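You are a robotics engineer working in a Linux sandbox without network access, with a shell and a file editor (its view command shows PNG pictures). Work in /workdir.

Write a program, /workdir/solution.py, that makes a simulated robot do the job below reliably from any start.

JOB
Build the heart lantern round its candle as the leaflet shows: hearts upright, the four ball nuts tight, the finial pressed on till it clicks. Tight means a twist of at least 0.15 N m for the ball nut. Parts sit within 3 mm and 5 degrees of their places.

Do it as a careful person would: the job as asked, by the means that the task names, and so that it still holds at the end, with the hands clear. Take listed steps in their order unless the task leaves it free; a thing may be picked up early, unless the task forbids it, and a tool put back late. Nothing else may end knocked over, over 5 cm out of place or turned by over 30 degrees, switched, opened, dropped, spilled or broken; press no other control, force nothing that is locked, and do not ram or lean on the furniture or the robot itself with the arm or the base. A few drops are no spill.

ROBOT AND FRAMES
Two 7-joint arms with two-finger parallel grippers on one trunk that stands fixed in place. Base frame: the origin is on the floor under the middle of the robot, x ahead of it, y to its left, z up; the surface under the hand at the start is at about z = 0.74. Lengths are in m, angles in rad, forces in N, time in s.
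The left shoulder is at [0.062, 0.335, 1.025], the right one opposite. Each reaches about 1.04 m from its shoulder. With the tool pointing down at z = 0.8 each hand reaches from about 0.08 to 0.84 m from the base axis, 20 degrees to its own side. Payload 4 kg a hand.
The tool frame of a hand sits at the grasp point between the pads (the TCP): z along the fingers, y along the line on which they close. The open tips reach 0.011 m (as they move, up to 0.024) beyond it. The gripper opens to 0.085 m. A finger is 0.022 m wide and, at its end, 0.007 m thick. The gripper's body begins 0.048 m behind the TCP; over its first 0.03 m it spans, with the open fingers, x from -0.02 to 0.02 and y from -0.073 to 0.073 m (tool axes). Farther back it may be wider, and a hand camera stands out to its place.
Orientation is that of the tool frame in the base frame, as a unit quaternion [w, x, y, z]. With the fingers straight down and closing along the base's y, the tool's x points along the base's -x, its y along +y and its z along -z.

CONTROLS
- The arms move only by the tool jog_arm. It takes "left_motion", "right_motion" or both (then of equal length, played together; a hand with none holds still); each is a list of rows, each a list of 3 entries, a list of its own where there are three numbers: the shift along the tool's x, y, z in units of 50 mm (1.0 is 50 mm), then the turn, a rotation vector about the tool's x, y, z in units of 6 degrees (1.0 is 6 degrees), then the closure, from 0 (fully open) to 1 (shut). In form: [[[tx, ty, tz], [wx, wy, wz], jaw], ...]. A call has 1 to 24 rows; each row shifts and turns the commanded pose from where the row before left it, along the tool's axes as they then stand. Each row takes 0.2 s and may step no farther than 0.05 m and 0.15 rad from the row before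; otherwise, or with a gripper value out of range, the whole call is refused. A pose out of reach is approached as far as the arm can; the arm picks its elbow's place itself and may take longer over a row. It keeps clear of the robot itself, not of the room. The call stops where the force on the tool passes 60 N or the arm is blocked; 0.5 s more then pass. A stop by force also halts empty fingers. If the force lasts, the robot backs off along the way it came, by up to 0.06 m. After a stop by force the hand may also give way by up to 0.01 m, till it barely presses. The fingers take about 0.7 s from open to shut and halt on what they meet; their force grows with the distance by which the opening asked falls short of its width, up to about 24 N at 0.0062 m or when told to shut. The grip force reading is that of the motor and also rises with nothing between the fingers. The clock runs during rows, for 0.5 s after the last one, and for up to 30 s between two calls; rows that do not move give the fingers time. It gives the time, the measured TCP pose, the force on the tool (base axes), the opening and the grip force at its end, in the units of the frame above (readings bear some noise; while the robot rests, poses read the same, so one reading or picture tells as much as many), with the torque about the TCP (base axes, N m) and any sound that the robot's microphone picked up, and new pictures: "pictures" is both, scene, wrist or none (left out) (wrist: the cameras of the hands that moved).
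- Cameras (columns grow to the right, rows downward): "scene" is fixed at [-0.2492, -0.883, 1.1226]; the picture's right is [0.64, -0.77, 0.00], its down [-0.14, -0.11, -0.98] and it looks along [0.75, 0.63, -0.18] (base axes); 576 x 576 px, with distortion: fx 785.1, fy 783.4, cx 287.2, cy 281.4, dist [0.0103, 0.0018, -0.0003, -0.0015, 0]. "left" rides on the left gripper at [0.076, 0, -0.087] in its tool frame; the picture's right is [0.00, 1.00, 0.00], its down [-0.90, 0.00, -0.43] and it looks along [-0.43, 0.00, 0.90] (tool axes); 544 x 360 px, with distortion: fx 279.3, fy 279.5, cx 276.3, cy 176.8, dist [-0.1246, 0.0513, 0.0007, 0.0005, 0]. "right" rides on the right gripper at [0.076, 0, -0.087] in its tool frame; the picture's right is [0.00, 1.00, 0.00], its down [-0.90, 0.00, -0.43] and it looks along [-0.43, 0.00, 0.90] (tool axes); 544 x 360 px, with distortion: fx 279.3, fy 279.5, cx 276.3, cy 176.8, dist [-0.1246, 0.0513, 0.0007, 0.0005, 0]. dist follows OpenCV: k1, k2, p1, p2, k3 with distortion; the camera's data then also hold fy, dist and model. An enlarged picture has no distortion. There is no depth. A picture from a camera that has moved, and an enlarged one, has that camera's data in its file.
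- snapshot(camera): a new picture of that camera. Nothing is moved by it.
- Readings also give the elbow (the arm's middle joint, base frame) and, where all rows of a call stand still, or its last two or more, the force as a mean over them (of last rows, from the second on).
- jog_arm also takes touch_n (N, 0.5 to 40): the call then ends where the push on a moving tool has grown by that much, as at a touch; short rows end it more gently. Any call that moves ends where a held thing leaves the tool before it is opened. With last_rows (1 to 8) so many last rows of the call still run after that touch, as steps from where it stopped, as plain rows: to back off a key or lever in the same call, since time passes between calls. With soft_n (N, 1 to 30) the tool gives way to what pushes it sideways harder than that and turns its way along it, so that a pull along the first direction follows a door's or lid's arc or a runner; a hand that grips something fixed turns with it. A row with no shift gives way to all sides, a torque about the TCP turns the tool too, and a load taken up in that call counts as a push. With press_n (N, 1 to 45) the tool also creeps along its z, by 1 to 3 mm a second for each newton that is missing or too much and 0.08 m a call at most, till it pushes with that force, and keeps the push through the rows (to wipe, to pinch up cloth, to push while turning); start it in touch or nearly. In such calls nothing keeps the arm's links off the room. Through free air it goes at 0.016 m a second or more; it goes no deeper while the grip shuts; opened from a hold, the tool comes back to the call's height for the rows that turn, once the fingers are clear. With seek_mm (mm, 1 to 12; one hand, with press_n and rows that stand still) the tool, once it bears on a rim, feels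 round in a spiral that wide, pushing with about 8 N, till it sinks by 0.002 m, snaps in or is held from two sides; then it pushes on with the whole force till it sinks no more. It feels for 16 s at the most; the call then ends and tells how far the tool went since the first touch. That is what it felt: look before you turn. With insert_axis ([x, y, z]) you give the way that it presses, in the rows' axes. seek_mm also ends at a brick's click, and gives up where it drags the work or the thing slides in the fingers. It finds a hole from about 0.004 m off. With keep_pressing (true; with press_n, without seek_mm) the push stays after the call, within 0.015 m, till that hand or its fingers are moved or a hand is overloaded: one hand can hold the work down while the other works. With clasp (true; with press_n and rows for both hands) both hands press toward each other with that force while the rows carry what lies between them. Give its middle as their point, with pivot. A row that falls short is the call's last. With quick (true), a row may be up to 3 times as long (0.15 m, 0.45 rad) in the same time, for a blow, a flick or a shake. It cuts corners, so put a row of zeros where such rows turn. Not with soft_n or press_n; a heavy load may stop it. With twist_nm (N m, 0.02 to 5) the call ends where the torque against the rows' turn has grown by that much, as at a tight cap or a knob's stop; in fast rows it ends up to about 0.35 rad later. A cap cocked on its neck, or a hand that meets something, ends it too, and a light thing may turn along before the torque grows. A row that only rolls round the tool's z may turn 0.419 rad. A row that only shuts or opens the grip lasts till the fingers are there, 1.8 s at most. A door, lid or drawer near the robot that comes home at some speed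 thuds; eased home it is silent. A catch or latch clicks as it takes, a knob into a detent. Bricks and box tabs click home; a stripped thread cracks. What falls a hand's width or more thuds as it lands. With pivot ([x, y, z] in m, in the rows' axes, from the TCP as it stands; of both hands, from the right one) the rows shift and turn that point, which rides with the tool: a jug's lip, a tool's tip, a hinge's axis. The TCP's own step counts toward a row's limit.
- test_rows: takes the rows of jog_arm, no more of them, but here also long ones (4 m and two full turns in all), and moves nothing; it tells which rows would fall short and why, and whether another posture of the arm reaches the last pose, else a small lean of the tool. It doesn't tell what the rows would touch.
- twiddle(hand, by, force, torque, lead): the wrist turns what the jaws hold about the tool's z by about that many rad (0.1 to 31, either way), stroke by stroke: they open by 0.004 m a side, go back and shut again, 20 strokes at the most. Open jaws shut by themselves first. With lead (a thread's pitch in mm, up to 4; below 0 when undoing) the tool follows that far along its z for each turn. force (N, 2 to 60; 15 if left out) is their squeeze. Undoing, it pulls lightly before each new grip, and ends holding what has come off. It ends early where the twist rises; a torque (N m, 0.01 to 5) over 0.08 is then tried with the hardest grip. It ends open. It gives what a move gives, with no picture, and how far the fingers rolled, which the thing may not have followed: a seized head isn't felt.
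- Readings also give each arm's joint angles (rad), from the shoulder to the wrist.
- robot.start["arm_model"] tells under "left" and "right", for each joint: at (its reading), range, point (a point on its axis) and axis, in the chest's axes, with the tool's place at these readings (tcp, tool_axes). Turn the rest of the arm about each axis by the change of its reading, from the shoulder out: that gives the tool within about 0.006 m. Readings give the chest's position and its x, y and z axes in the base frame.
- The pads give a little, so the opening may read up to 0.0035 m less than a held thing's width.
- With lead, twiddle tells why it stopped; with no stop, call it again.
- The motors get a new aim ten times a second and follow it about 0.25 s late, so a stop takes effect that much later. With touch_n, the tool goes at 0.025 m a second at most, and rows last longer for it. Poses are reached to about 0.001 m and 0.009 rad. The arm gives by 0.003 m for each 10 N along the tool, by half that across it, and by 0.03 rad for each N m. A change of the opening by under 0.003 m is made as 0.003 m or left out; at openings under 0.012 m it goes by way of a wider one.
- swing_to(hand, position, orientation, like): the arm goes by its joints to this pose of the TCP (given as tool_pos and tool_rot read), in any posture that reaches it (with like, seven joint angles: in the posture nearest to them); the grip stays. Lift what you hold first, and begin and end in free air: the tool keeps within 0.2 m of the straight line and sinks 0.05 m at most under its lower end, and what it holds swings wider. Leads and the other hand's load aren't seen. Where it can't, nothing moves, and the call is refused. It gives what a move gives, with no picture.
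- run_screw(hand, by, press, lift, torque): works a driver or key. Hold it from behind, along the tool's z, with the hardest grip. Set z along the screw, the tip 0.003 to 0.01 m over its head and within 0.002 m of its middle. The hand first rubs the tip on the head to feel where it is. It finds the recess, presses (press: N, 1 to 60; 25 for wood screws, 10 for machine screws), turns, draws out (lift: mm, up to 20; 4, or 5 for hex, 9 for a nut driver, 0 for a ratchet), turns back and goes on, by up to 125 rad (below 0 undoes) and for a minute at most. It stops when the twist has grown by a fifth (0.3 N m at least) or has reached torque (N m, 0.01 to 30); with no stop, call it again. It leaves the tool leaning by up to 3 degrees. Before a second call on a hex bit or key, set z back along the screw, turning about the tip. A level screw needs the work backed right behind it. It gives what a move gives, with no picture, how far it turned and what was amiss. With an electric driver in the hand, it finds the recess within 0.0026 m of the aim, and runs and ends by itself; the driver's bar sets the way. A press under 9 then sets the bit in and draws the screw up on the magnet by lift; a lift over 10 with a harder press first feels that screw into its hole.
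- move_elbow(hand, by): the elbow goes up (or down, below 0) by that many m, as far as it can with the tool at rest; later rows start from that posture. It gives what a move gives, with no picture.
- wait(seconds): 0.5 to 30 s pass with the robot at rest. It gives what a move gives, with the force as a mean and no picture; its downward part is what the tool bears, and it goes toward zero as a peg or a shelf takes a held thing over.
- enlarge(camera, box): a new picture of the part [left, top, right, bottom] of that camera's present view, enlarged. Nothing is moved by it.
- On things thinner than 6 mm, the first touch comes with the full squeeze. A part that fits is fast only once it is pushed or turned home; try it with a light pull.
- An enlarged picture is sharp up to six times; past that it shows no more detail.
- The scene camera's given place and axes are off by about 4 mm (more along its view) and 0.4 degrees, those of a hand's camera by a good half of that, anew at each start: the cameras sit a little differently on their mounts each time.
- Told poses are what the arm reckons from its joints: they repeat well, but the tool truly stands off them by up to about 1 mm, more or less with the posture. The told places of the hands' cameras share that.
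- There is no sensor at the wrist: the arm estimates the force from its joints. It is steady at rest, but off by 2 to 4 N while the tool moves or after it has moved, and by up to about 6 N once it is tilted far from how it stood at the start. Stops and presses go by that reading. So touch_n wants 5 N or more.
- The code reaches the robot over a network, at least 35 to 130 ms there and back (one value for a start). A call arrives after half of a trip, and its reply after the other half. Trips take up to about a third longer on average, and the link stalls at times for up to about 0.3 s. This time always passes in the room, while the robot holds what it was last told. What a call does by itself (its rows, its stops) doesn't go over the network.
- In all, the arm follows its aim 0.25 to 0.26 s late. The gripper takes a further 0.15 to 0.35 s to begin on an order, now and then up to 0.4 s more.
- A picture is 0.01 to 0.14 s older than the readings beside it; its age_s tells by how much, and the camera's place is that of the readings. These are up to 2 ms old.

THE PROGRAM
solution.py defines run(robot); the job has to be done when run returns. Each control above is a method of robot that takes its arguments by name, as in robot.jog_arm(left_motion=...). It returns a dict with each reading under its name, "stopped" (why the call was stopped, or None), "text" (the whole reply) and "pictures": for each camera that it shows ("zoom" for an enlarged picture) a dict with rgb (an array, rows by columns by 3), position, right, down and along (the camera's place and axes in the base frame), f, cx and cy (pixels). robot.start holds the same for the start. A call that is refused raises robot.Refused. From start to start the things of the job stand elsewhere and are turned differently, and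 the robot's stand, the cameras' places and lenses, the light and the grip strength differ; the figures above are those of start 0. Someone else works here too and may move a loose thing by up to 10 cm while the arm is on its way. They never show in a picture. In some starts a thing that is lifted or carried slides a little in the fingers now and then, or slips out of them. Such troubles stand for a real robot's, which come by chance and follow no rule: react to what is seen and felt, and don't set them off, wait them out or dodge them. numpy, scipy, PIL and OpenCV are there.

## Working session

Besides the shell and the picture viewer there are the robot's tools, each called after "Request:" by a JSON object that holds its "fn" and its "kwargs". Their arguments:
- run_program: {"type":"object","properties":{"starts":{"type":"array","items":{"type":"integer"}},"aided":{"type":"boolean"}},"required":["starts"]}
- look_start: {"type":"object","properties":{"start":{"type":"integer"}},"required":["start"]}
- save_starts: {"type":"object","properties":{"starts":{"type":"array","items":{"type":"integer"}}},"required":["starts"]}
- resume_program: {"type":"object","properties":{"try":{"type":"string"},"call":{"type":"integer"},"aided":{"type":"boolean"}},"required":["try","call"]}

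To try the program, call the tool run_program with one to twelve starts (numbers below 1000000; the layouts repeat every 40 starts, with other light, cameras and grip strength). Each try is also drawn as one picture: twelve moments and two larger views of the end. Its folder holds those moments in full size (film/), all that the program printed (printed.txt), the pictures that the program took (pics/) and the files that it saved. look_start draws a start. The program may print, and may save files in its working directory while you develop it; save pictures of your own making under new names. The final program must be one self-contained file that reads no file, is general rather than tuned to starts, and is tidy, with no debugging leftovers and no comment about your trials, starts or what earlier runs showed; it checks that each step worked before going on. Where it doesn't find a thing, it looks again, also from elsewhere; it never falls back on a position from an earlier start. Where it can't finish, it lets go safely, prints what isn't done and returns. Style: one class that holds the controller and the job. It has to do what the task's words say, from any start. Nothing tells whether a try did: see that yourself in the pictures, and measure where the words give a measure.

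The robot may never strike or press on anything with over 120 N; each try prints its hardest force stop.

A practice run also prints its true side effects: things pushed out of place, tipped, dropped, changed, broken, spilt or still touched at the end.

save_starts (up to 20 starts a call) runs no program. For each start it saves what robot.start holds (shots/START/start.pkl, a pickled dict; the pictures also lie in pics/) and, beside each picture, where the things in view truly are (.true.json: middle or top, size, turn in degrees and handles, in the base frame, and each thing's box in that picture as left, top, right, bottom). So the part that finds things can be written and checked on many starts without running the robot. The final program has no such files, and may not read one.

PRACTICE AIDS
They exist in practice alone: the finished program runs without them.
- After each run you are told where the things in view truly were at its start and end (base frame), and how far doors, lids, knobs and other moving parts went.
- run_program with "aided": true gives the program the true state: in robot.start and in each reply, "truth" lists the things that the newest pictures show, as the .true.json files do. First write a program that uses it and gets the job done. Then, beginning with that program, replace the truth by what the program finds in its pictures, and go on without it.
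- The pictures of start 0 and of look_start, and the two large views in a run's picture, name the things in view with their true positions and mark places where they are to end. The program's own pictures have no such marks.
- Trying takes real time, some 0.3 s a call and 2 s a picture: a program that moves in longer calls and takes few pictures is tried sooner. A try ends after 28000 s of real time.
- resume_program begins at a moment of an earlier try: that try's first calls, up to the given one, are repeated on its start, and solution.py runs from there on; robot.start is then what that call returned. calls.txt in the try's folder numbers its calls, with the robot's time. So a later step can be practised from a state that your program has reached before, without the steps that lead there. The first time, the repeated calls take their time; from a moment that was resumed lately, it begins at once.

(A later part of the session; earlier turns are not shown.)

```bash
cd /workdir && cat src/50_find.py
```

```text
    # ------------------------------------------------------------ finding things

    def all(self, *kinds):
        return [thing for thing in self.things if thing.kind in kinds]

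    def one(self, kind):
        return self.all(kind)[0]

    def add(self, kind, seat, on=None):
        """Lists a thing; its seat is its pose on what it stands on, or in the room."""
        pose = on.pose @ seat if on else seat
        self.things.append(SimpleNamespace(kind=kind, pose=pose, seat=seat, on=on, grip=None,
                                           built=None, lost=False))

    def put(self, thing, pose):
        """Notes where a thing is, and with it all that stands on it."""
        thing.pose = pose
        for other in self.things:
            if other.on is thing:
                other.pose = pose @ other.seat

    def surface(self, places):
        """The height of the table, a rack, or the lantern's base or roof under these places."""
        height = np.full(np.shape(places)[:-1], TABLE)
        for thing in self.all("post rack", "panel rack", "base", "roof"):
            if thing.kind.endswith("rack") or thing.built and not thing.lost:
                half = SOLIDS[thing.kind][0][1]
                local = (np.asarray(places)[..., :2] - thing.pose[:2, 3]) @ thing.pose[:2, :2]
                height = np.maximum(height, (abs(local) < half[:2]).all(-1) * (thing.pose[2, 3] + 2 * half[2]))
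        return height

    def find(self, kind, views, low, high, count=1):
        """The poses of up to so many things of a kind that rest in an area."""
        stance, yaws = STANCES.get(kind, frame()), np.array(YAWS.get(kind, [0])) * DEG
        others, rows = self.obstacles(), []
        area = np.stack(np.meshgrid(*np.linspace(low, high, 60).T), -1)
        for level in np.unique(self.surface(area)):
            part = area[self.surface(area) == level]
            places, scores, best = self.search(views, OUTLINES[kind], raised(stance, level), yaws,
                                               part.min(0) - 0.015, part.max(0) + 0.015, others)
            good = (scores > MATCH.get(kind, 0.5)) & (self.surface(places) == level)
            rows.append(np.column_stack([places[good], np.full(good.sum(), level), best[good], scores[good]]))
        rows, poses = np.vstack(rows), []
        while len(poses) < count:
            for pose, solid in others:
                rows = rows[distance(rows[:, :3] + 0.008 * UP, pose, solid) > 0.003]
            if not len(rows):
                break
            best = rows[rows[:, 4].argmax()]
            poses.append(frame(best[:3], yaw=best[3]) @ stance)
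            others = [(poses[-1], solid) for solid in SOLIDS.get(kind, [])]
        return poses

    def hover(self, hand, x, y):
        """Goes high over the table, with the camera straight down."""
        self.travel(hand, downward([x, y, 1.11], np.pi, -25.5 * DEG))

    def sweep(self, attempt):
        """Pictures of the whole table, from other places with each attempt."""
        x, shift = ((0.56, 0), (0.48, -0.07), (0.62, -0.04))[attempt]
        views = []
        for hand, ys in (("right", (-0.36, -0.14)), ("left", (0.44, 0.25, 0.06))):
            self.use(hand)
            for y in ys:
                self.hover(hand, x, y + shift)
                views.append(self.look(hand))
        return views

    def survey(self):
        """Finds the table's edge, the racks, the leaflet and all parts, and sets up the cameras."""
        views = []
        for attempt in range(3):
            views += self.sweep(attempt)
            missing = self.take_stock(views)
            if not missing:
                break
        else:
            raise Trouble(f"the {missing} wasn't found")
        for hand in HANDS:
            self.calibrate(hand)
        for view in views:
            view.eye = view.told @ self.mount[view.hand]
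        for rack in self.all("post rack", "panel rack"):
            self.put(rack, self.fit(views, OUTLINES[rack.kind], rack.pose, (5, 5, 0, 0, 0, 2), reach=0.007,
                                    covers=self.obstacles([rack]))[0])

    def take_stock(self, views):
        """Lists the things in these pictures; gives the first kind that is missing."""
        self.things, self.fixtures = [], []
        edge = self.find("table", views, (0.2, -0.02), (0.55, 0.02))
        if not edge:
            return "table"
        self.front = edge[0][0, 3]
        for kind, low, high in (("panel rack", (self.front + 0.12, -0.6), (0.8, -0.15)),
                                ("post rack", (self.front + 0.12, 0.05), (0.8, 0.55)),
                                ("leaflet", (self.front + 0.385, -0.15), (self.front + 0.47, 0.15))):
            poses = self.find(kind, views, low, high)
            if not poses:
                return kind
            self.add(kind, poses[0])
        for y in (-0.087, -0.029, 0.029, 0.087):
            self.add("post", frame([0.1, y, 0.003], yaw=np.pi / 2), self.one("post rack"))
        for x, y, colour in ((0.0675, -0.064, "red"), (0.0675, 0.064, "pink"),
                             (0.1225, 0.064, "red"), (0.1225, -0.064, "pink")):
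            self.add(colour + " panel", frame([x, y, 0.003], yaw=-np.pi / 2), self.one("panel rack"))
        for kind, count in (("roof", 1), ("base", 1), ("cup", 1), ("candle", 1), ("finial", 1), ("nut", 4)):
            poses = self.find(kind, views, (self.front, -0.55), (0.9, 0.65), count)
            if len(poses) < count:
                return kind
            for pose in poses:
                self.add(kind, pose)
        self.wall = max(0.54, self.one("post rack").pose[1, 3] + 0.28)
        self.fixtures = [(frame([self.front, 0, TABLE]), block((0, 900), (-900, 900), (-50, 0))),
                         (frame([0, self.wall, TABLE]), block((0, 1200), (0, 200), (0, 900)))]
        return None

    def calibrate(self, hand):
        """Finds how the camera sits on the hand, from views of the base from several sides."""
        base = self.one("base")
        self.use(hand)
        for _ in range(3):
            views = []
            for yaw, pitch, shift in ((180, -25, (0.07, 0.03)), (100, 0, (0.02, 0.04)), (180, 0, (0.03, -0.04)),
                                      (260, 0, (0.02, -0.04))):
                pose = downward(base.pose[:3, 3] + 0.2 * UP, yaw * DEG, pitch * DEG) @ frame([-shift[0], shift[1], 0])
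                while self.slack(hand, pose) < 0:
                    pose[:2, 3] -= 0.02 * self.stretch(hand, pose)[:2]
                self.travel(hand, pose)
                views.append(self.look_at(hand, apply(base.pose, square(80, 18))))
            pose, share = self.fit(views, OUTLINES["base"], base.pose, (5, 5, 0, 0, 0, 3), reach=0.007,
                                   covers=self.obstacles([base]), calibrate=True)
            if share > 0.78:
                base.pose = pose
                return
            self.mount[hand] = np.eye(4)
            self.recover(base)
            self.use(hand)
        raise Trouble(f"the {hand} camera couldn't be set up")

    def locate(self, views, kind, pose, yaws, shifts, cell, covers=None):
        """Which of a pose's turns and shifts matches the pictures best: (score, pose)."""
        poses = [frame(pose[:3, 3], turn(yaw * DEG * UP) @ pose[:3, :3]) for yaw in yaws]
        scores = self.match(views, outlines_of(kind, pose), poses, shifts, cell, covers)
        liking = scores - 0.002 / cell * np.linalg.norm(shifts, axis=1) * (covers is not None)
        k, j = np.unravel_index(liking.argmax(), scores.shape)
        return scores[k, j], frame(shifts[j]) @ poses[k]

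    def spot(self, hand, thing, radius=0.012):
        """Looks closely at a thing where it is thought to be, and notes where it is."""
        outlines, play = outlines_of(thing.kind, thing.pose), play_of(thing.kind, thing.pose)
        top, held = np.vstack(outlines[0][0]), self.held[hand]
        view = self.look_at(hand, apply(thing.pose, top), radius + 0.005)
        covers = self.obstacles([thing])
        if held:
            covers += [(view.tool @ held.grip, solid) for solid in SOLIDS[held.kind]]
        cell = np.clip(np.ptp(top, axis=0).max() / 44, 0.5 * MM, 1.2 * MM)
        score, pose = self.locate([view], thing.kind, thing.pose, np.unique(np.arange(-3, 4) * play[5]),
                                  lattice(*[span(radius, cell)] * 2, [0]), cell, covers)
        pose, share = self.fit([view], outlines, pose, play, reach=2.5 * cell, covers=covers)
        if min(score, share) < 0.45:
            thing.lost = True
            raise Trouble(f"the {thing.kind} isn't where it was")
        if thing.on and not (thing.built and thing.kind == "post"):
            change = pose @ inverse(thing.pose) if thing.kind == "roof" else frame((pose - thing.pose)[:3, 3])
            self.put(thing.on, change @ thing.on.pose)
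        self.put(thing, pose)

    def landmark(self):
        """The part by which the lantern is found: its base or, once that is on, its roof."""
        return self.one("roof" if self.one("roof").built else "base")

    def free_hand(self, place):
        """The empty hand nearest to a place, with the other one out of its way."""
        hand = min(HANDS, key=lambda hand: abs(self.shoulder[hand][1] - place[1]) + bool(self.held[hand]))
        self.use(hand)
        return hand

    def scan(self, kind, place):
        """Poses round about a place at which a thing of this kind may be."""
        hand, views = self.free_hand(place), []
        for dx, dy in ((-0.05, -0.12), (-0.15, 0), (-0.05, 0.12)):
            self.hover(hand, np.clip(place[0] + dx, 0.42, 0.6), np.clip(place[1] + dy, -0.45, 0.44))
            views.append(self.look_at(hand, apply(frame([*place, TABLE]), square(160, 80 * (kind in LYING)))))
        if kind not in LYING:
            return self.find(kind, views, place - 0.16, place + 0.16)
        places = lattice(*[span(0.18, 0.003)] * 2, [0]) + [*place, 0]
        places[:, 2] = self.surface(places)
        places = np.unique(np.vstack([places, np.minimum(places, [9, 9, TABLE + 0.003])]), axis=0)
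        for pose, solid in self.obstacles():
            places = places[distance(places + 0.05 * UP, pose, solid) > 0.006]
        stances = [(frame(), UPRIGHT_YAWS[kind])]
        if kind not in PANELS:
            stances += [(lying(kind, slope * DEG), range(0, 360, 4)) for slope in (0, -14, 14, -35, 35, 60)]
        matches = [self.locate(views, kind, frame([*place, TABLE]) @ stance, yaws, places - [*place, TABLE], 0.003)
                   for stance, yaws in stances]
        poses = [pose for score, pose in sorted(matches, key=lambda match: -match[0])[:2] if score > 0.5]
        return self.fit_red_patch(views, place) + poses if kind in PANELS else poses

    def confirm(self, kind, pose):
        """Looks closely from three sides at where a thing may be; gives its pose, or None."""
        cloud, views = apply(pose, skin(kind)), []
        x, y, _ = cloud.mean(0)
        hand, covers = self.free_hand((x, y)), self.obstacles()
        for dx, dy in ((-0.04, -0.06), (-0.12, 0), (-0.04, 0.06)):
            self.travel(hand, downward([max(x + dx, 0.35), min(y + dy, 0.46), max(cloud[:, 2].max() + 0.11, 0.96)], np.pi))
            views.append(self.look_at(hand, cloud, 0.012))
        if fallen(kind, pose):
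            middle = middle_of(kind, pose)
            play = {"post": (5, 5, 5, 7, 4, 3), "candle": (5, 5, 5, 7, 4, 0)}.get(kind, (5, 5, 5, 4, 4, 4))
            pose, share = max((self.fit(views, FALLEN[kind], start, play, middle, 0.008, covers) for start in (
                pose, middle @ frame(rotation=turn([0, np.pi, 0])) @ inverse(middle) @ pose)), key=lambda fit: fit[1])
        else:
            pose, play = frame(pose[:3, 3], yaw=yaw_of(pose)) if kind in LYING else pose, play_of(kind, pose)
            yaws = np.add.outer(np.arange(-3, 4) * play[5], (0, 90, 180, 270) if kind == "post" else 0)
            score, pose = self.locate(views, kind, pose, np.unique(yaws),
                                      lattice(*[span(0.007, MM)] * 2, span(0.012, 2 * MM)), MM, covers)
            pose, share = self.fit(views, OUTLINES[kind], pose, play + (0, 0, 3, 0, 0, 0), reach=0.003, covers=covers)
            share = min(score, share)
        twin = any(gap(other.pose, pose)[0] < 0.012 for other in self.things
                   if SOLIDS[other.kind] is SOLIDS[kind] and not other.lost)
        if share < 0.5 or twin:
            return None
        return self.face_up(views, kind, pose) if kind in PANELS else pose

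    def hunt(self, thing):
        """The pose of a lost thing; it is looked for round about, and then all over the table."""
        last = thing.pose[:2, 3]
        places = sorted(lattice(self.front + np.array([0.1, 0.32]), span(0.44, 0.22)),
                        key=lambda place: np.linalg.norm(place - last))
        for place in [last, *places]:
            for guess in self.scan(thing.kind, place):
                if (pose := self.confirm(thing.kind, guess)) is not None:
                    return pose
        raise Stuck(f"the {thing.kind} wasn't found again")

    def recover(self, thing):
        """Finds a thing again. What has come out of the lantern has to be built in anew."""
        whole = thing is self.landmark() or thing.kind == "base"
        if thing.built and not whole:
            self.recover(self.landmark())
        thing.lost = True
        pose = self.confirm(thing.kind, thing.pose) if thing.built else None
        if thing.built and whole:
            self.put(self.one("base"), (self.hunt(thing) if pose is None else pose)
                     @ inverse(thing.pose) @ self.one("base").pose)
        elif pose is None:
            self.done = [step for step in self.done if step != thing.built]
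            thing.on, thing.built = None, None
            self.put(thing, self.hunt(thing))
        thing.lost = False
```

```bash
cd /workdir && cat src/60_handle.py
```

```text
    # ------------------------------------------------------------ taking and putting

    def holds(self, thing):
        """The tool poses, in the thing's frame, with which it may be taken."""
        level = frame(rotation=thing.pose[:3, :3].T)
        if thing.kind == "base":
            return [frame(yaw=side) @ downward([0, 0.0486, 0.028], yaw) for side in QUARTERS for yaw in (0, np.pi)]
        if thing.kind in ("post", "candle") and fallen(thing.kind, thing.pose):
            return [across(thing.kind, shift * LYING[thing.kind][1] * MM, yaw, lean * DEG) for shift in (0, 0.35, -0.35)
                    for yaw in QUARTERS[1::2] for lean in (0, -12, 12, -24, -36)]
        if thing.kind.endswith("panel"):
            return [frame(0.015 * UP, turn([lean * DEG, 0, 0])) @ downward(height * UP, yaw)
                    for height in (0.1, 0.107) for yaw in (0, np.pi) for lean in sorted(range(-8, 9), key=abs)]
        if thing.kind == "nut":
            height = 0.009 if tilt_of(thing.pose) < 10 * DEG else 0.011
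            return [level @ pinch(height, 0.024, yaw, lean * DEG) for yaw in ALL_ROUND for lean in range(0, -31, -6)]
        if thing.kind == "finial":
            return [frame(middle * UP) @ level @ pinch(0.007, width, yaw_of(thing.pose) + yaw + flip, lean * DEG)
                    for middle, width, yaw in ((0, 0.035, np.pi / 2), (-0.0156, 0.047, 0))
                    for flip in (0, np.pi) for lean in range(30, -31, -6)]
        height, yaws, leans = {"cup": (0.037, ALL_ROUND, (0, -6, -12)), "candle": (0.066, ALL_ROUND, (0, -6, -12, -18)),
                               "post": (0.14, QUARTERS, (0, -3, -6, -9)), "roof": (0.038, QUARTERS, (0,))}[thing.kind]
        return [downward([0, 0, height], yaw, lean * DEG) for yaw in yaws for lean in leans]

    def cramp(self, thing, pose, hold):
        """How short of room the open hand is on its way to a hold on a thing at this pose."""
        body, tool = self.body(opening(thing.kind, hold)), pose @ hold
        room = self.clearance([backed(tool, way) for way in (0.008, 0.03, 0.06)], body, [thing], 0.008)
        touching = room < MM or self.clearance([raised(tool, MM)], body, [thing], 0.003) < 0.002
        return np.inf if touching else 60 * (0.008 - room)

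    def effort(self, hand, thing, pose, holds):
        """How awkward the easiest of these holds is, on a thing at this pose."""
        least = np.inf
        for strain, k in sorted((self.strain(hand, pose @ hold), k) for k, hold in enumerate(holds)
                                if self.reaches(hand, pose @ hold) and self.reaches(hand, raised(pose @ hold, 0.05))):
            if strain < least:
                least = min(least, strain + self.cramp(thing, pose, holds[k]))
        return least

    def plan(self, hand, thing, goals, holds=None):
        """The best way to take a thing so that it can be put at one of the goals: (merit, hold, goal)."""
        best = (-np.inf, None, None)
        for hold in holds or self.holds(thing):
            pose, grip = thing.pose @ hold, settled(thing.kind, hold)
            if not (self.reaches(hand, pose) and self.reaches(hand, self.lifted(thing, pose))):
                continue
            merit = -self.strain(hand, pose) - 2 * (np.pi - tilt_of(pose)) - 30 * girth(thing.kind, hold)
            if merit < best[0]:
                continue
            merit -= self.cramp(thing, thing.pose, hold)
            for strain, k in sorted((self.strain(hand, goal @ grip), k) for k, goal in enumerate(goals)
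                                    if self.reaches(hand, raised(goal @ grip, 0.02))):
                if merit - strain > best[0] and (total := merit - strain - self.cramp(thing, goals[k], grip)) > best[0]:
                    best = (total, hold, goals[k])
        return best

    @staticmethod
    def lifted(thing, pose):
        """The tool pose at which a thing is free of what it stood in."""
        if thing.kind.endswith("panel"):
            return backed(pose, 0.03)
        return raised(pose, 0.016 if thing.kind == "post" else 0.012)

    def settle(self, hand, pose):
        if gap(self.aim[hand], pose)[0] < 0.006 and gap(self.aim[hand], pose)[1] < 5 * DEG:
            self.move(hand, pose, rest=1)
        else:
            self.travel(hand, pose)

    def feel(self, hand, goal, force=8.0):
        """Moves straight toward the goal till something is touched; gives the distance left."""
        self.move(hand, goal, step=0.005, touch_n=force)
        return np.linalg.norm(self.tool(hand)[:3, 3] - goal[:3, 3])

    def grasp(self, hand, thing, goals, holds=None):
        """Finds the thing, comes down on it and shuts the fingers; gives the goal that suits the grip."""
        holds = holds or self.holds(thing)
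        for _ in range(4):
            _, hold, goal = self.plan(hand, thing, goals, holds)
            if hold is None:
                raise Trouble(f"there is no room or reach to take the {thing.kind}")
            width, spread, before = girth(thing.kind, hold), opening(thing.kind, hold), thing.pose
            over = -apply(inverse(hold), skin(thing.kind))[:, 2].min()
            self.jaw[hand] = 1 - spread / OPENING
            aside = frame([0, 0.03 * thing.kind.endswith("panel"), 0])
            self.settle(hand, backed(thing.pose @ hold, max(over + 0.035, 0.06)) @ aside)
            self.spot(hand, thing)
            if apart(before, thing.pose) > 0.005:
                continue
            pose = thing.pose @ hold
            self.follow(hand, [self.leaned(hand, backed(pose, max(over + way, 0.025))) for way in (0.034, 0.028)])
            if self.feel(hand, pose) < 0.003 and abs(self.set_jaw(hand, 0) - width + 0.0015) < 0.003:
                thing.grip = inverse(settled(thing.kind, inverse(thing.pose) @ self.tool(hand)))
                self.held[hand] = thing
                return goal
            self.release(hand, spread)
            holds = [other for other in holds if gap(other, hold)[1] > 20 * DEG] or holds
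        raise Trouble(f"the {thing.kind} couldn't be taken")

    def release(self, hand, spread=None):
        """Opens the fingers and draws the hand back."""
        self.set_jaw(hand, spread or opening(self.held[hand].kind, inverse(self.held[hand].grip)))
        self.held[hand] = None
        self.follow(hand, [self.leaned(hand, backed(self.aim[hand], way)) for way in np.linspace(0.01, 0.05, 4)])

    def take(self, hand, thing, goals, holds=None):
        """Grasps a thing and draws it from where it stands; gives the goal that suits the grip."""
        self.use(hand)
        goal = self.grasp(hand, thing, goals, holds)
        thing.on = None
        self.move(hand, self.lifted(thing, self.aim[hand]), step=0.006)
        return goal

    def carry(self, hand, pose):
        """Brings the held thing to a pose."""
        self.settle(hand, pose @ inverse(self.held[hand].grip))

    def sight(self, hand):
        """How the held thing lies in the fingers, in which it may have slid or swung: (grip, share seen)."""
        thing, cell = self.held[hand], 0.6 * MM
        outlines = PANEL_ENDS[np.sign(thing.grip[0, 0])] if thing.kind.endswith("panel") else OUTLINES[thing.kind]
        cloud = np.vstack([cloud for clouds, _, _ in outlines for cloud in clouds])
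        view, covers = self.look_at(hand, apply(self.tool(hand) @ thing.grip, cloud), 0.012), self.obstacles()
        swing, shift, sink = SLIDES.get(thing.kind, (9, 2.4, 20))
        swings = span(swing * DEG, 1.2 * DEG)
        poses = [view.tool @ frame(rotation=turn([0, angle, 0])) @ thing.grip for angle in swings]
        aside, down = lattice(span(shift * MM, cell), np.arange(-5, sink * MM / cell) * cell).T
        shifts = np.outer(aside, view.tool[:3, 0]) - np.outer(down, UP)
        scores = (self.match([view], outlines, poses, shifts, cell, covers)
                  - np.outer(abs(swings), 0.7 + 300 * abs(down) * (sink < 30)) - 15 * abs(aside) - 50 * abs(down) / sink)
        k, j = np.unravel_index(scores.argmax(), scores.shape)
        play = (shift, 0.7, 2, *np.multiply((0.7, 2, 0.7), swing > 0))
        still, slid = (self.fit([view], outlines, start, play, view.tool, 0.002, covers)
                       for start in (view.tool @ thing.grip, frame(shifts[j]) @ poses[k]))
        pose, share = still if still[1] > slid[1] - 0.03 else slid
        return inverse(view.tool) @ pose, share

    def inspect(self, hand):
        """Notes how the held thing lies in the fingers; gives its pose."""
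        thing = self.held[hand]
        grip, share = self.sight(hand)
        if share < (0.7 if thing.kind.endswith("panel") else 0.4):
            raise Trouble(f"the {thing.kind} isn't seen in the fingers")
        thing.grip = grip
        return self.seen[hand] @ grip

    def set_down(self, hand, goal):
        """Stands the held thing on a surface."""
        thing = self.held[hand]
        self.carry(hand, raised(goal, 0.02))
        self.feel(hand, raised(goal, -0.006) @ inverse(thing.grip), 5)
        thing.pose = goal
        self.release(hand)

    def line_up(self, hand, goal, height):
        """Turns the held thing, so high over the goal, as the goal asks; gives the aim that brings it there."""
        thing = self.held[hand]
        for _ in range(3):
            pose = self.inspect(hand)
            if gap(pose, goal)[1] < 0.7 * DEG:
                break
            self.move(hand, raised(goal, height) @ inverse(thing.grip), step=0.005, rest=1)
        lever = pose[:3, 3] - (pose @ inverse(thing.grip))[:3, 3]
        return frame(goal[:3, 3] - lever, self.aim[hand][:3, :3])

    def steer(self, hand, goal, home, heights, tolerance):
        """Lowers the held thing through these heights till a picture has it right over the goal;
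        gives the aim that takes it from there to the goal."""
        for _ in range(4):
            self.follow(hand, [raised(home, height) for height in heights], rest=1)
            miss = apply(inverse(goal), (self.look(hand).tool @ self.held[hand].grip)[:3, 3])
            home = raised(self.aim[hand], -miss[2])
            if (abs(miss[:2]) < tolerance).all():
                break
            home = frame(goal[:3, :2] @ -miss[:2] * 0.7) @ home
        return home

    def insert(self, hand, seat, depth, force):
        """Pushes the held thing into its seat (a pose in the base's frame), which is so deep."""
        thing, base = self.held[hand], self.one("base")
        for _ in range(4):
            self.carry(hand, raised(base.pose @ seat, depth + 0.012))
            if thing.kind != "roof":
                self.spot(hand, self.landmark())
            home = self.line_up(hand, base.pose @ seat, depth + 0.012)
            self.move(hand, raised(home, depth + 0.004), step=0.005)
            self.feel(hand, raised(home, -0.006), force)
            if self.tool(hand)[2, 3] < home[2, 3] + 0.003:
                self.build_in(thing, seat)
                return
            self.move(hand, raised(home, depth + 0.012), step=0.006)
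        raise Trouble(f"the {thing.kind} didn't go into its seat")

    def seated(self, kind, corner):
        """The post or nut at a corner of the lantern."""
        return min((thing for thing in self.all(kind) if thing.built),
                   key=lambda thing: np.linalg.norm(thing.seat[:2, 3] / MM - CORNERS[corner]))

    def build_in(self, thing, seat):
        """Notes that a thing is part of the lantern, and by which step."""
        thing.on, thing.seat, thing.built = self.one("base"), seat, self.step
        thing.pose = thing.on.pose @ seat
```

```bash
cd /workdir && cat src/70_job.py src/90_run.py
```

```text
    # ------------------------------------------------------------ making room

    def choose_site(self):
        """A place between the racks where both hands reach over the whole lantern."""
        racks = [(rack.pose, SOLIDS[rack.kind][0]) for rack in self.all("post rack", "panel rack")]

        def merit(site):
            rim = apply(site, filling(SOLIDS["base"][0]))
            room = min(distance(rim, *rack).min() for rack in racks)
            reach = min(self.slack(hand, downward(apply(site, [0.055, y, 0.29])))
                        for hand, y in (("left", -0.055), ("right", 0.055)))
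            return 4 * min(room, 0.02) + min(reach, 0.02) - 0.05 * apart(site, self.one("base").pose)

        return max((frame([x, y, TABLE]) for x in max(self.front + 0.08, 0.49) + np.arange(8) * 0.01
                    for y in np.arange(-12, 13) * 0.01), key=merit)

    def drag_path(self):
        """Poses of the base from where it is to the site."""
        start = self.one("base").pose
        return [frame(start[:3, 3] + part * (self.site - start)[:3, 3], yaw=(1 - part) * yaw_of(start))
                for part in np.linspace(0, 1, 12)]

    def crowding(self, points):
        """How far points lie inside the room that the base needs on its way and at the site."""
        solid = SOLIDS["base"][0]
        points = np.array(points) * [1, 1, 0] + (TABLE + 0.009) * UP
        way = np.min([distance(points, pose, solid) for pose in self.drag_path()], 0)
        return np.maximum(0.05 - way, 0.075 - distance(points, self.site, solid))

    def free_places(self, thing):
        """Level places within reach of the left hand, those with the most room round them first."""
        places = lattice(np.arange(self.front + 0.06, 0.72, 0.01), np.arange(0.1, 0.44, 0.01), [0])
        places[:, 2] = self.surface(places)
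        level = np.all([self.surface(places + offset) == places[:, 2] for offset in disc(45, count=12)], 0)
        places = places[level & (self.crowding(places) < -0.02)]
        racks = self.all("post rack", "panel rack")
        room = np.min([distance(places + 0.01 * UP, other.pose, solid) for other in self.things
                       if not any(other is one for one in (thing, *racks)) for solid in SOLIDS[other.kind]], 0)
        merit = (np.minimum(room, 0.06) + 0.2 * np.minimum(room, 0.15) + places[:, 2]
                 - 0.08 * np.linalg.norm(places[:, :2] - [0.54, 0.27], axis=1) - np.maximum(places[:, 0] - 0.65, 0))
        places = places[np.argsort(-merit)]
        while len(places):
            yield frame(places[0])
            places = places[np.linalg.norm(places - places[0], axis=1) > 0.055]

    def shift(self, thing, goals, holds=None):
        """Moves a thing to one of the goals, with the hand that suits it."""
        hand = max(HANDS, key=lambda hand: self.plan(hand, thing, goals, holds)[0] + 0.5 * (hand == "left")
                   - 99 * bool(self.held[hand]))
        self.set_down(hand, self.take(hand, thing, goals, holds))

    def put_aside(self, thing):
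        stance = STANCES.get(thing.kind, frame())
        self.shift(thing, self.spreads(thing, stance, self.holds(thing)))

    def spreads(self, thing, stance, holds):
        """Poses in this stance, on free ground, at which the left hand has easy reach and room for one of the holds."""
        best = (np.inf, None)
        for _, place in zip(range(10), self.free_places(thing)):
            poses = [place @ frame(yaw=yaw) @ stance for yaw in ALL_ROUND]
            costs = np.array([self.effort("left", thing, pose, holds) for pose in poses])
            costs[[self.clearance([raised(pose, 0.012)], skin(thing.kind), [thing]) < 0.006 for pose in poses]] = np.inf
            if costs.min() < best[0] - 0.03:
                best = (costs.min(), [pose for pose, cost in zip(poses, costs) if cost < costs.min() + 0.05])
            if best[0] < 0.08:
                break
        if best[1] is None:
            raise Stuck(f"there is no room to put down the {thing.kind}")
        return best[1]

    def stage(self, thing, stance, holds):
        """Lays a thing so that the left hand can take it easily with one of the holds."""
        effort = self.effort("left", thing, thing.pose, holds)
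        if effort > 0.15:
            poses = self.spreads(thing, stance, holds)
            if effort > self.effort("left", thing, poses[0], holds) + 0.15:
                self.shift(thing, poses)

    def turn_over(self, thing, stance, new_stance, holds):
        """Takes a thing with the hand leaning one way, and sets it down with the hand leaning the other way."""
        self.stage(thing, stance, holds)
        self.set_down("left", self.take("left", thing, self.spreads(thing, new_stance, holds), holds))

    # ------------------------------------------------------------ the steps

    def place_base(self):
        """Slides the base to the site, with one finger in its recess."""
        base = self.one("base")
        self.site = self.choose_site()
        for thing in self.all("candle") + self.all("cup", "finial", "nut"):
            if self.crowding([thing.pose[:3, 3]])[0] > 0:
                self.put_aside(thing)
        hand = max(HANDS, key=lambda hand: self.plan(hand, base, [self.site])[0])
        self.use(hand)
        self.grasp(hand, base, [self.site])
        self.follow(hand, [pose @ inverse(base.grip) for pose in self.drag_path()])
        pose = self.aim[hand] @ base.grip
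        base.pose = frame([*pose[:2, 3], TABLE], yaw=yaw_of(pose))
        self.release(hand)
        self.spot(hand, base)
        if apart(base.pose, self.site) > 0.01 or abs(yaw_of(base.pose)) > 6 * DEG:
            raise Trouble("the base didn't slide to its site")
        base.built = self.step

    def fit_part(self, hand, thing, seats, depth, force):
        base = self.one("base")
        if fallen(thing.kind, thing.pose):
            self.turn_over(thing, lying(thing.kind), frame(), [across(thing.kind, 0.012, -np.pi / 2, -48 * DEG)])
            self.recover(thing)
        if fallen(thing.kind, thing.pose):
            raise Trouble(f"the {thing.kind} fell over again")
        if self.held[hand] is not thing:
            thing.seat = inverse(base.pose) @ self.take(hand, thing, [base.pose @ seat for seat in seats])
        self.insert(hand, thing.seat, depth, force)
        self.release(hand)

    def fit_cup(self):
        self.fit_part("left", self.one("cup"), [frame([0, 0, 0.005], yaw=yaw) for yaw in ALL_ROUND[::2]], 0.013, 10)

    def fit_candle(self):
        self.fit_part("left", self.one("candle"), [frame([0, 0, 0.009], yaw=yaw) for yaw in ALL_ROUND[::2]], 0.025, 10)

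    def fit_post(self, corner):
        post = next(post for post in self.all("post") if not post.built)
        seat = frame([*np.array(CORNERS[corner]) * MM, 0.006], yaw=QUARTERS[corner])
        self.fit_part("left", post, [seat], 0.012, 15)

    def find_grooves(self, hand, side, seat):
        """Where a panel has to go, from close pictures of the two posts, taken with the panel a little aside."""
        base = self.one("base")
        goal = base.pose @ seat
        aside = 0.035 * np.sign(goal[:3, 1] @ (self.shoulder[hand] - goal[:3, 3]))
        self.carry(hand, goal @ frame([0, aside, 0.182], yaw=2 * DEG))
        self.spot(hand, base)
        ends = []
        for corner, groove in ((side, [0.0065, 0, 0]), ((side + 1) % 4, [0, 0.0065, 0])):
            post = self.seated("post", corner)
            self.spot(hand, post, 0.005)
            ends.append(apply(post.pose, groove))
        way, yaw = ends[1] - ends[0], yaw_of(goal)
        return frame([*np.mean(ends, 0)[:2], goal[2, 3]], yaw=yaw + wrap(np.arctan2(way[1], way[0]) - yaw, np.pi))

    def enter_grooves(self, hand, goal):
        """Brings the panel's foot between the studs and a little way into the grooves; gives the aim that
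        takes it home, or None if it caught on a post."""
        panel = self.held[hand]
        self.move(hand, raised(goal, 0.182) @ inverse(panel.grip), step=0.01, rest=1)
        home = self.steer(hand, goal, self.line_up(hand, goal, 0.182), (0.16, 0.15, 0.143, 0.139, 0.136),
                          (0.001, 0.0005))
        short = self.feel(hand, raised(home, 0.122), 6)
        grip, share = self.sight(hand)
        if short < 0.0025 and abs((grip - panel.grip)[0, 3]) < 0.006 and share > 0.55:
            return home
        self.move(hand, raised(home, 0.182), step=0.008)
        return None

    def fit_panel(self, colour, side):
        hand, base = "right", self.one("base")
        panel = next(panel for panel in self.all(colour + " panel") if not panel.built)
        seat = frame(yaw=QUARTERS[side]) @ frame([0, -0.055, 0.018])
        seats = [seat, seat @ frame(yaw=np.pi)] if colour == "red" else [seat]
        if self.held[hand] is not panel:
            panel.seat = inverse(base.pose) @ self.take(hand, panel, [base.pose @ seat for seat in seats])
        for _ in range(4):
            home = self.enter_grooves(hand, self.find_grooves(hand, side, panel.seat))
            if home is None:
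                continue
            self.feel(hand, raised(home, -0.009), 10)
            if self.tool(hand)[2, 3] < home[2, 3] + 0.007:
                self.build_in(panel, panel.seat)
                self.release(hand)
                return
            self.move(hand, raised(home, 0.182), step=0.008)
        raise Stuck(f"a {colour} panel didn't go into its grooves")

    def fit_roof(self):
        """The roof hides the lantern from the hand that holds it, so an empty hand looks first."""
        base, hand = self.one("base"), "left" if self.held["right"] else "right"
        self.use(hand)
        self.travel(hand, downward(apply(base.pose, [0.02, np.copysign(0.08, self.shoulder[hand][1]), 0.2]), np.pi))
        self.spot(hand, base)
        self.use("right")
        self.fit_part("right", self.one("roof"), [frame([0, 0, 0.148])], 0.015, 10)

    # ------------------------------------------------------------ the whole job

    def steps(self):
        """The leaflet's steps that are still to do, in their order: name, method and arguments."""
        steps = [("finding the parts", self.survey), ("the base", self.place_base), ("the cup", self.fit_cup),
                 ("the candle", self.fit_candle),
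                 *((f"post {k + 1}", self.fit_post, k) for k in range(4)),
                 *((f"red panel {k + 1}", self.fit_panel, "red", 2 * k + 1) for k in range(2)),
                 *((f"pink panel {k + 1}", self.fit_panel, "pink", 2 * k) for k in range(2)),
                 ("the roof", self.fit_roof),
                 *((f"nut {k + 1}", self.fit_nut, k) for k in range(4)),
                 *((f"tightening nut {k + 1}", self.tighten, k) for k in range(4)),
                 ("the finial", self.fit_finial)]
        return [step for step in steps if step[0] not in self.done]

    def advance(self):
        self.step, method, *arguments = self.steps()[0]
        if not any(thing.built == self.step for thing in self.things):
            method(*arguments)
        self.done.append(self.step)

    def regroup(self):
        """After trouble: lets go of what is built in, puts small things back and finds what was lost."""
        for hand, thing in self.held.items():
            if thing and (thing.built or thing.kind == "base"):
                self.release(hand)
            elif thing and (thing.kind in ("cup", "candle", "nut") or (hand, thing.kind) == ("left", "finial")
                            or thing.kind == "post" and fallen("post", thing.pose)):
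                self.set_down(hand, thing.pose)
        for thing in self.things:
            if thing.lost:
                self.recover(thing)

    def attempt(self, action):
        """Does something, afresh after each trouble; gives the last trouble if it can't be done."""
        for count in range(6):
            try:
                if count:
                    self.regroup()
                return action()
            except Stuck as error:
                return error
            except (Trouble, self.robot.Refused) as error:
                trouble = error
        return trouble

    def withdraw(self):
        """Puts down what the hands still hold and takes them clear."""
        for hand, thing in self.held.items():
            if thing and not thing.built:
                self.set_down(hand, thing.pose)
            elif thing:
                self.release(hand)
        for hand in HANDS:
            self.park(hand)

    def build(self):
        while self.steps():
            if trouble := self.attempt(self.advance):
                print(f"Stopped because {trouble}. Not done: {', '.join(name for name, *_ in self.steps())}.")
                break
        else:
            print("The lantern is built.")
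        self.attempt(self.withdraw)


def run(robot):
    LanternBuilder(robot).build()
```

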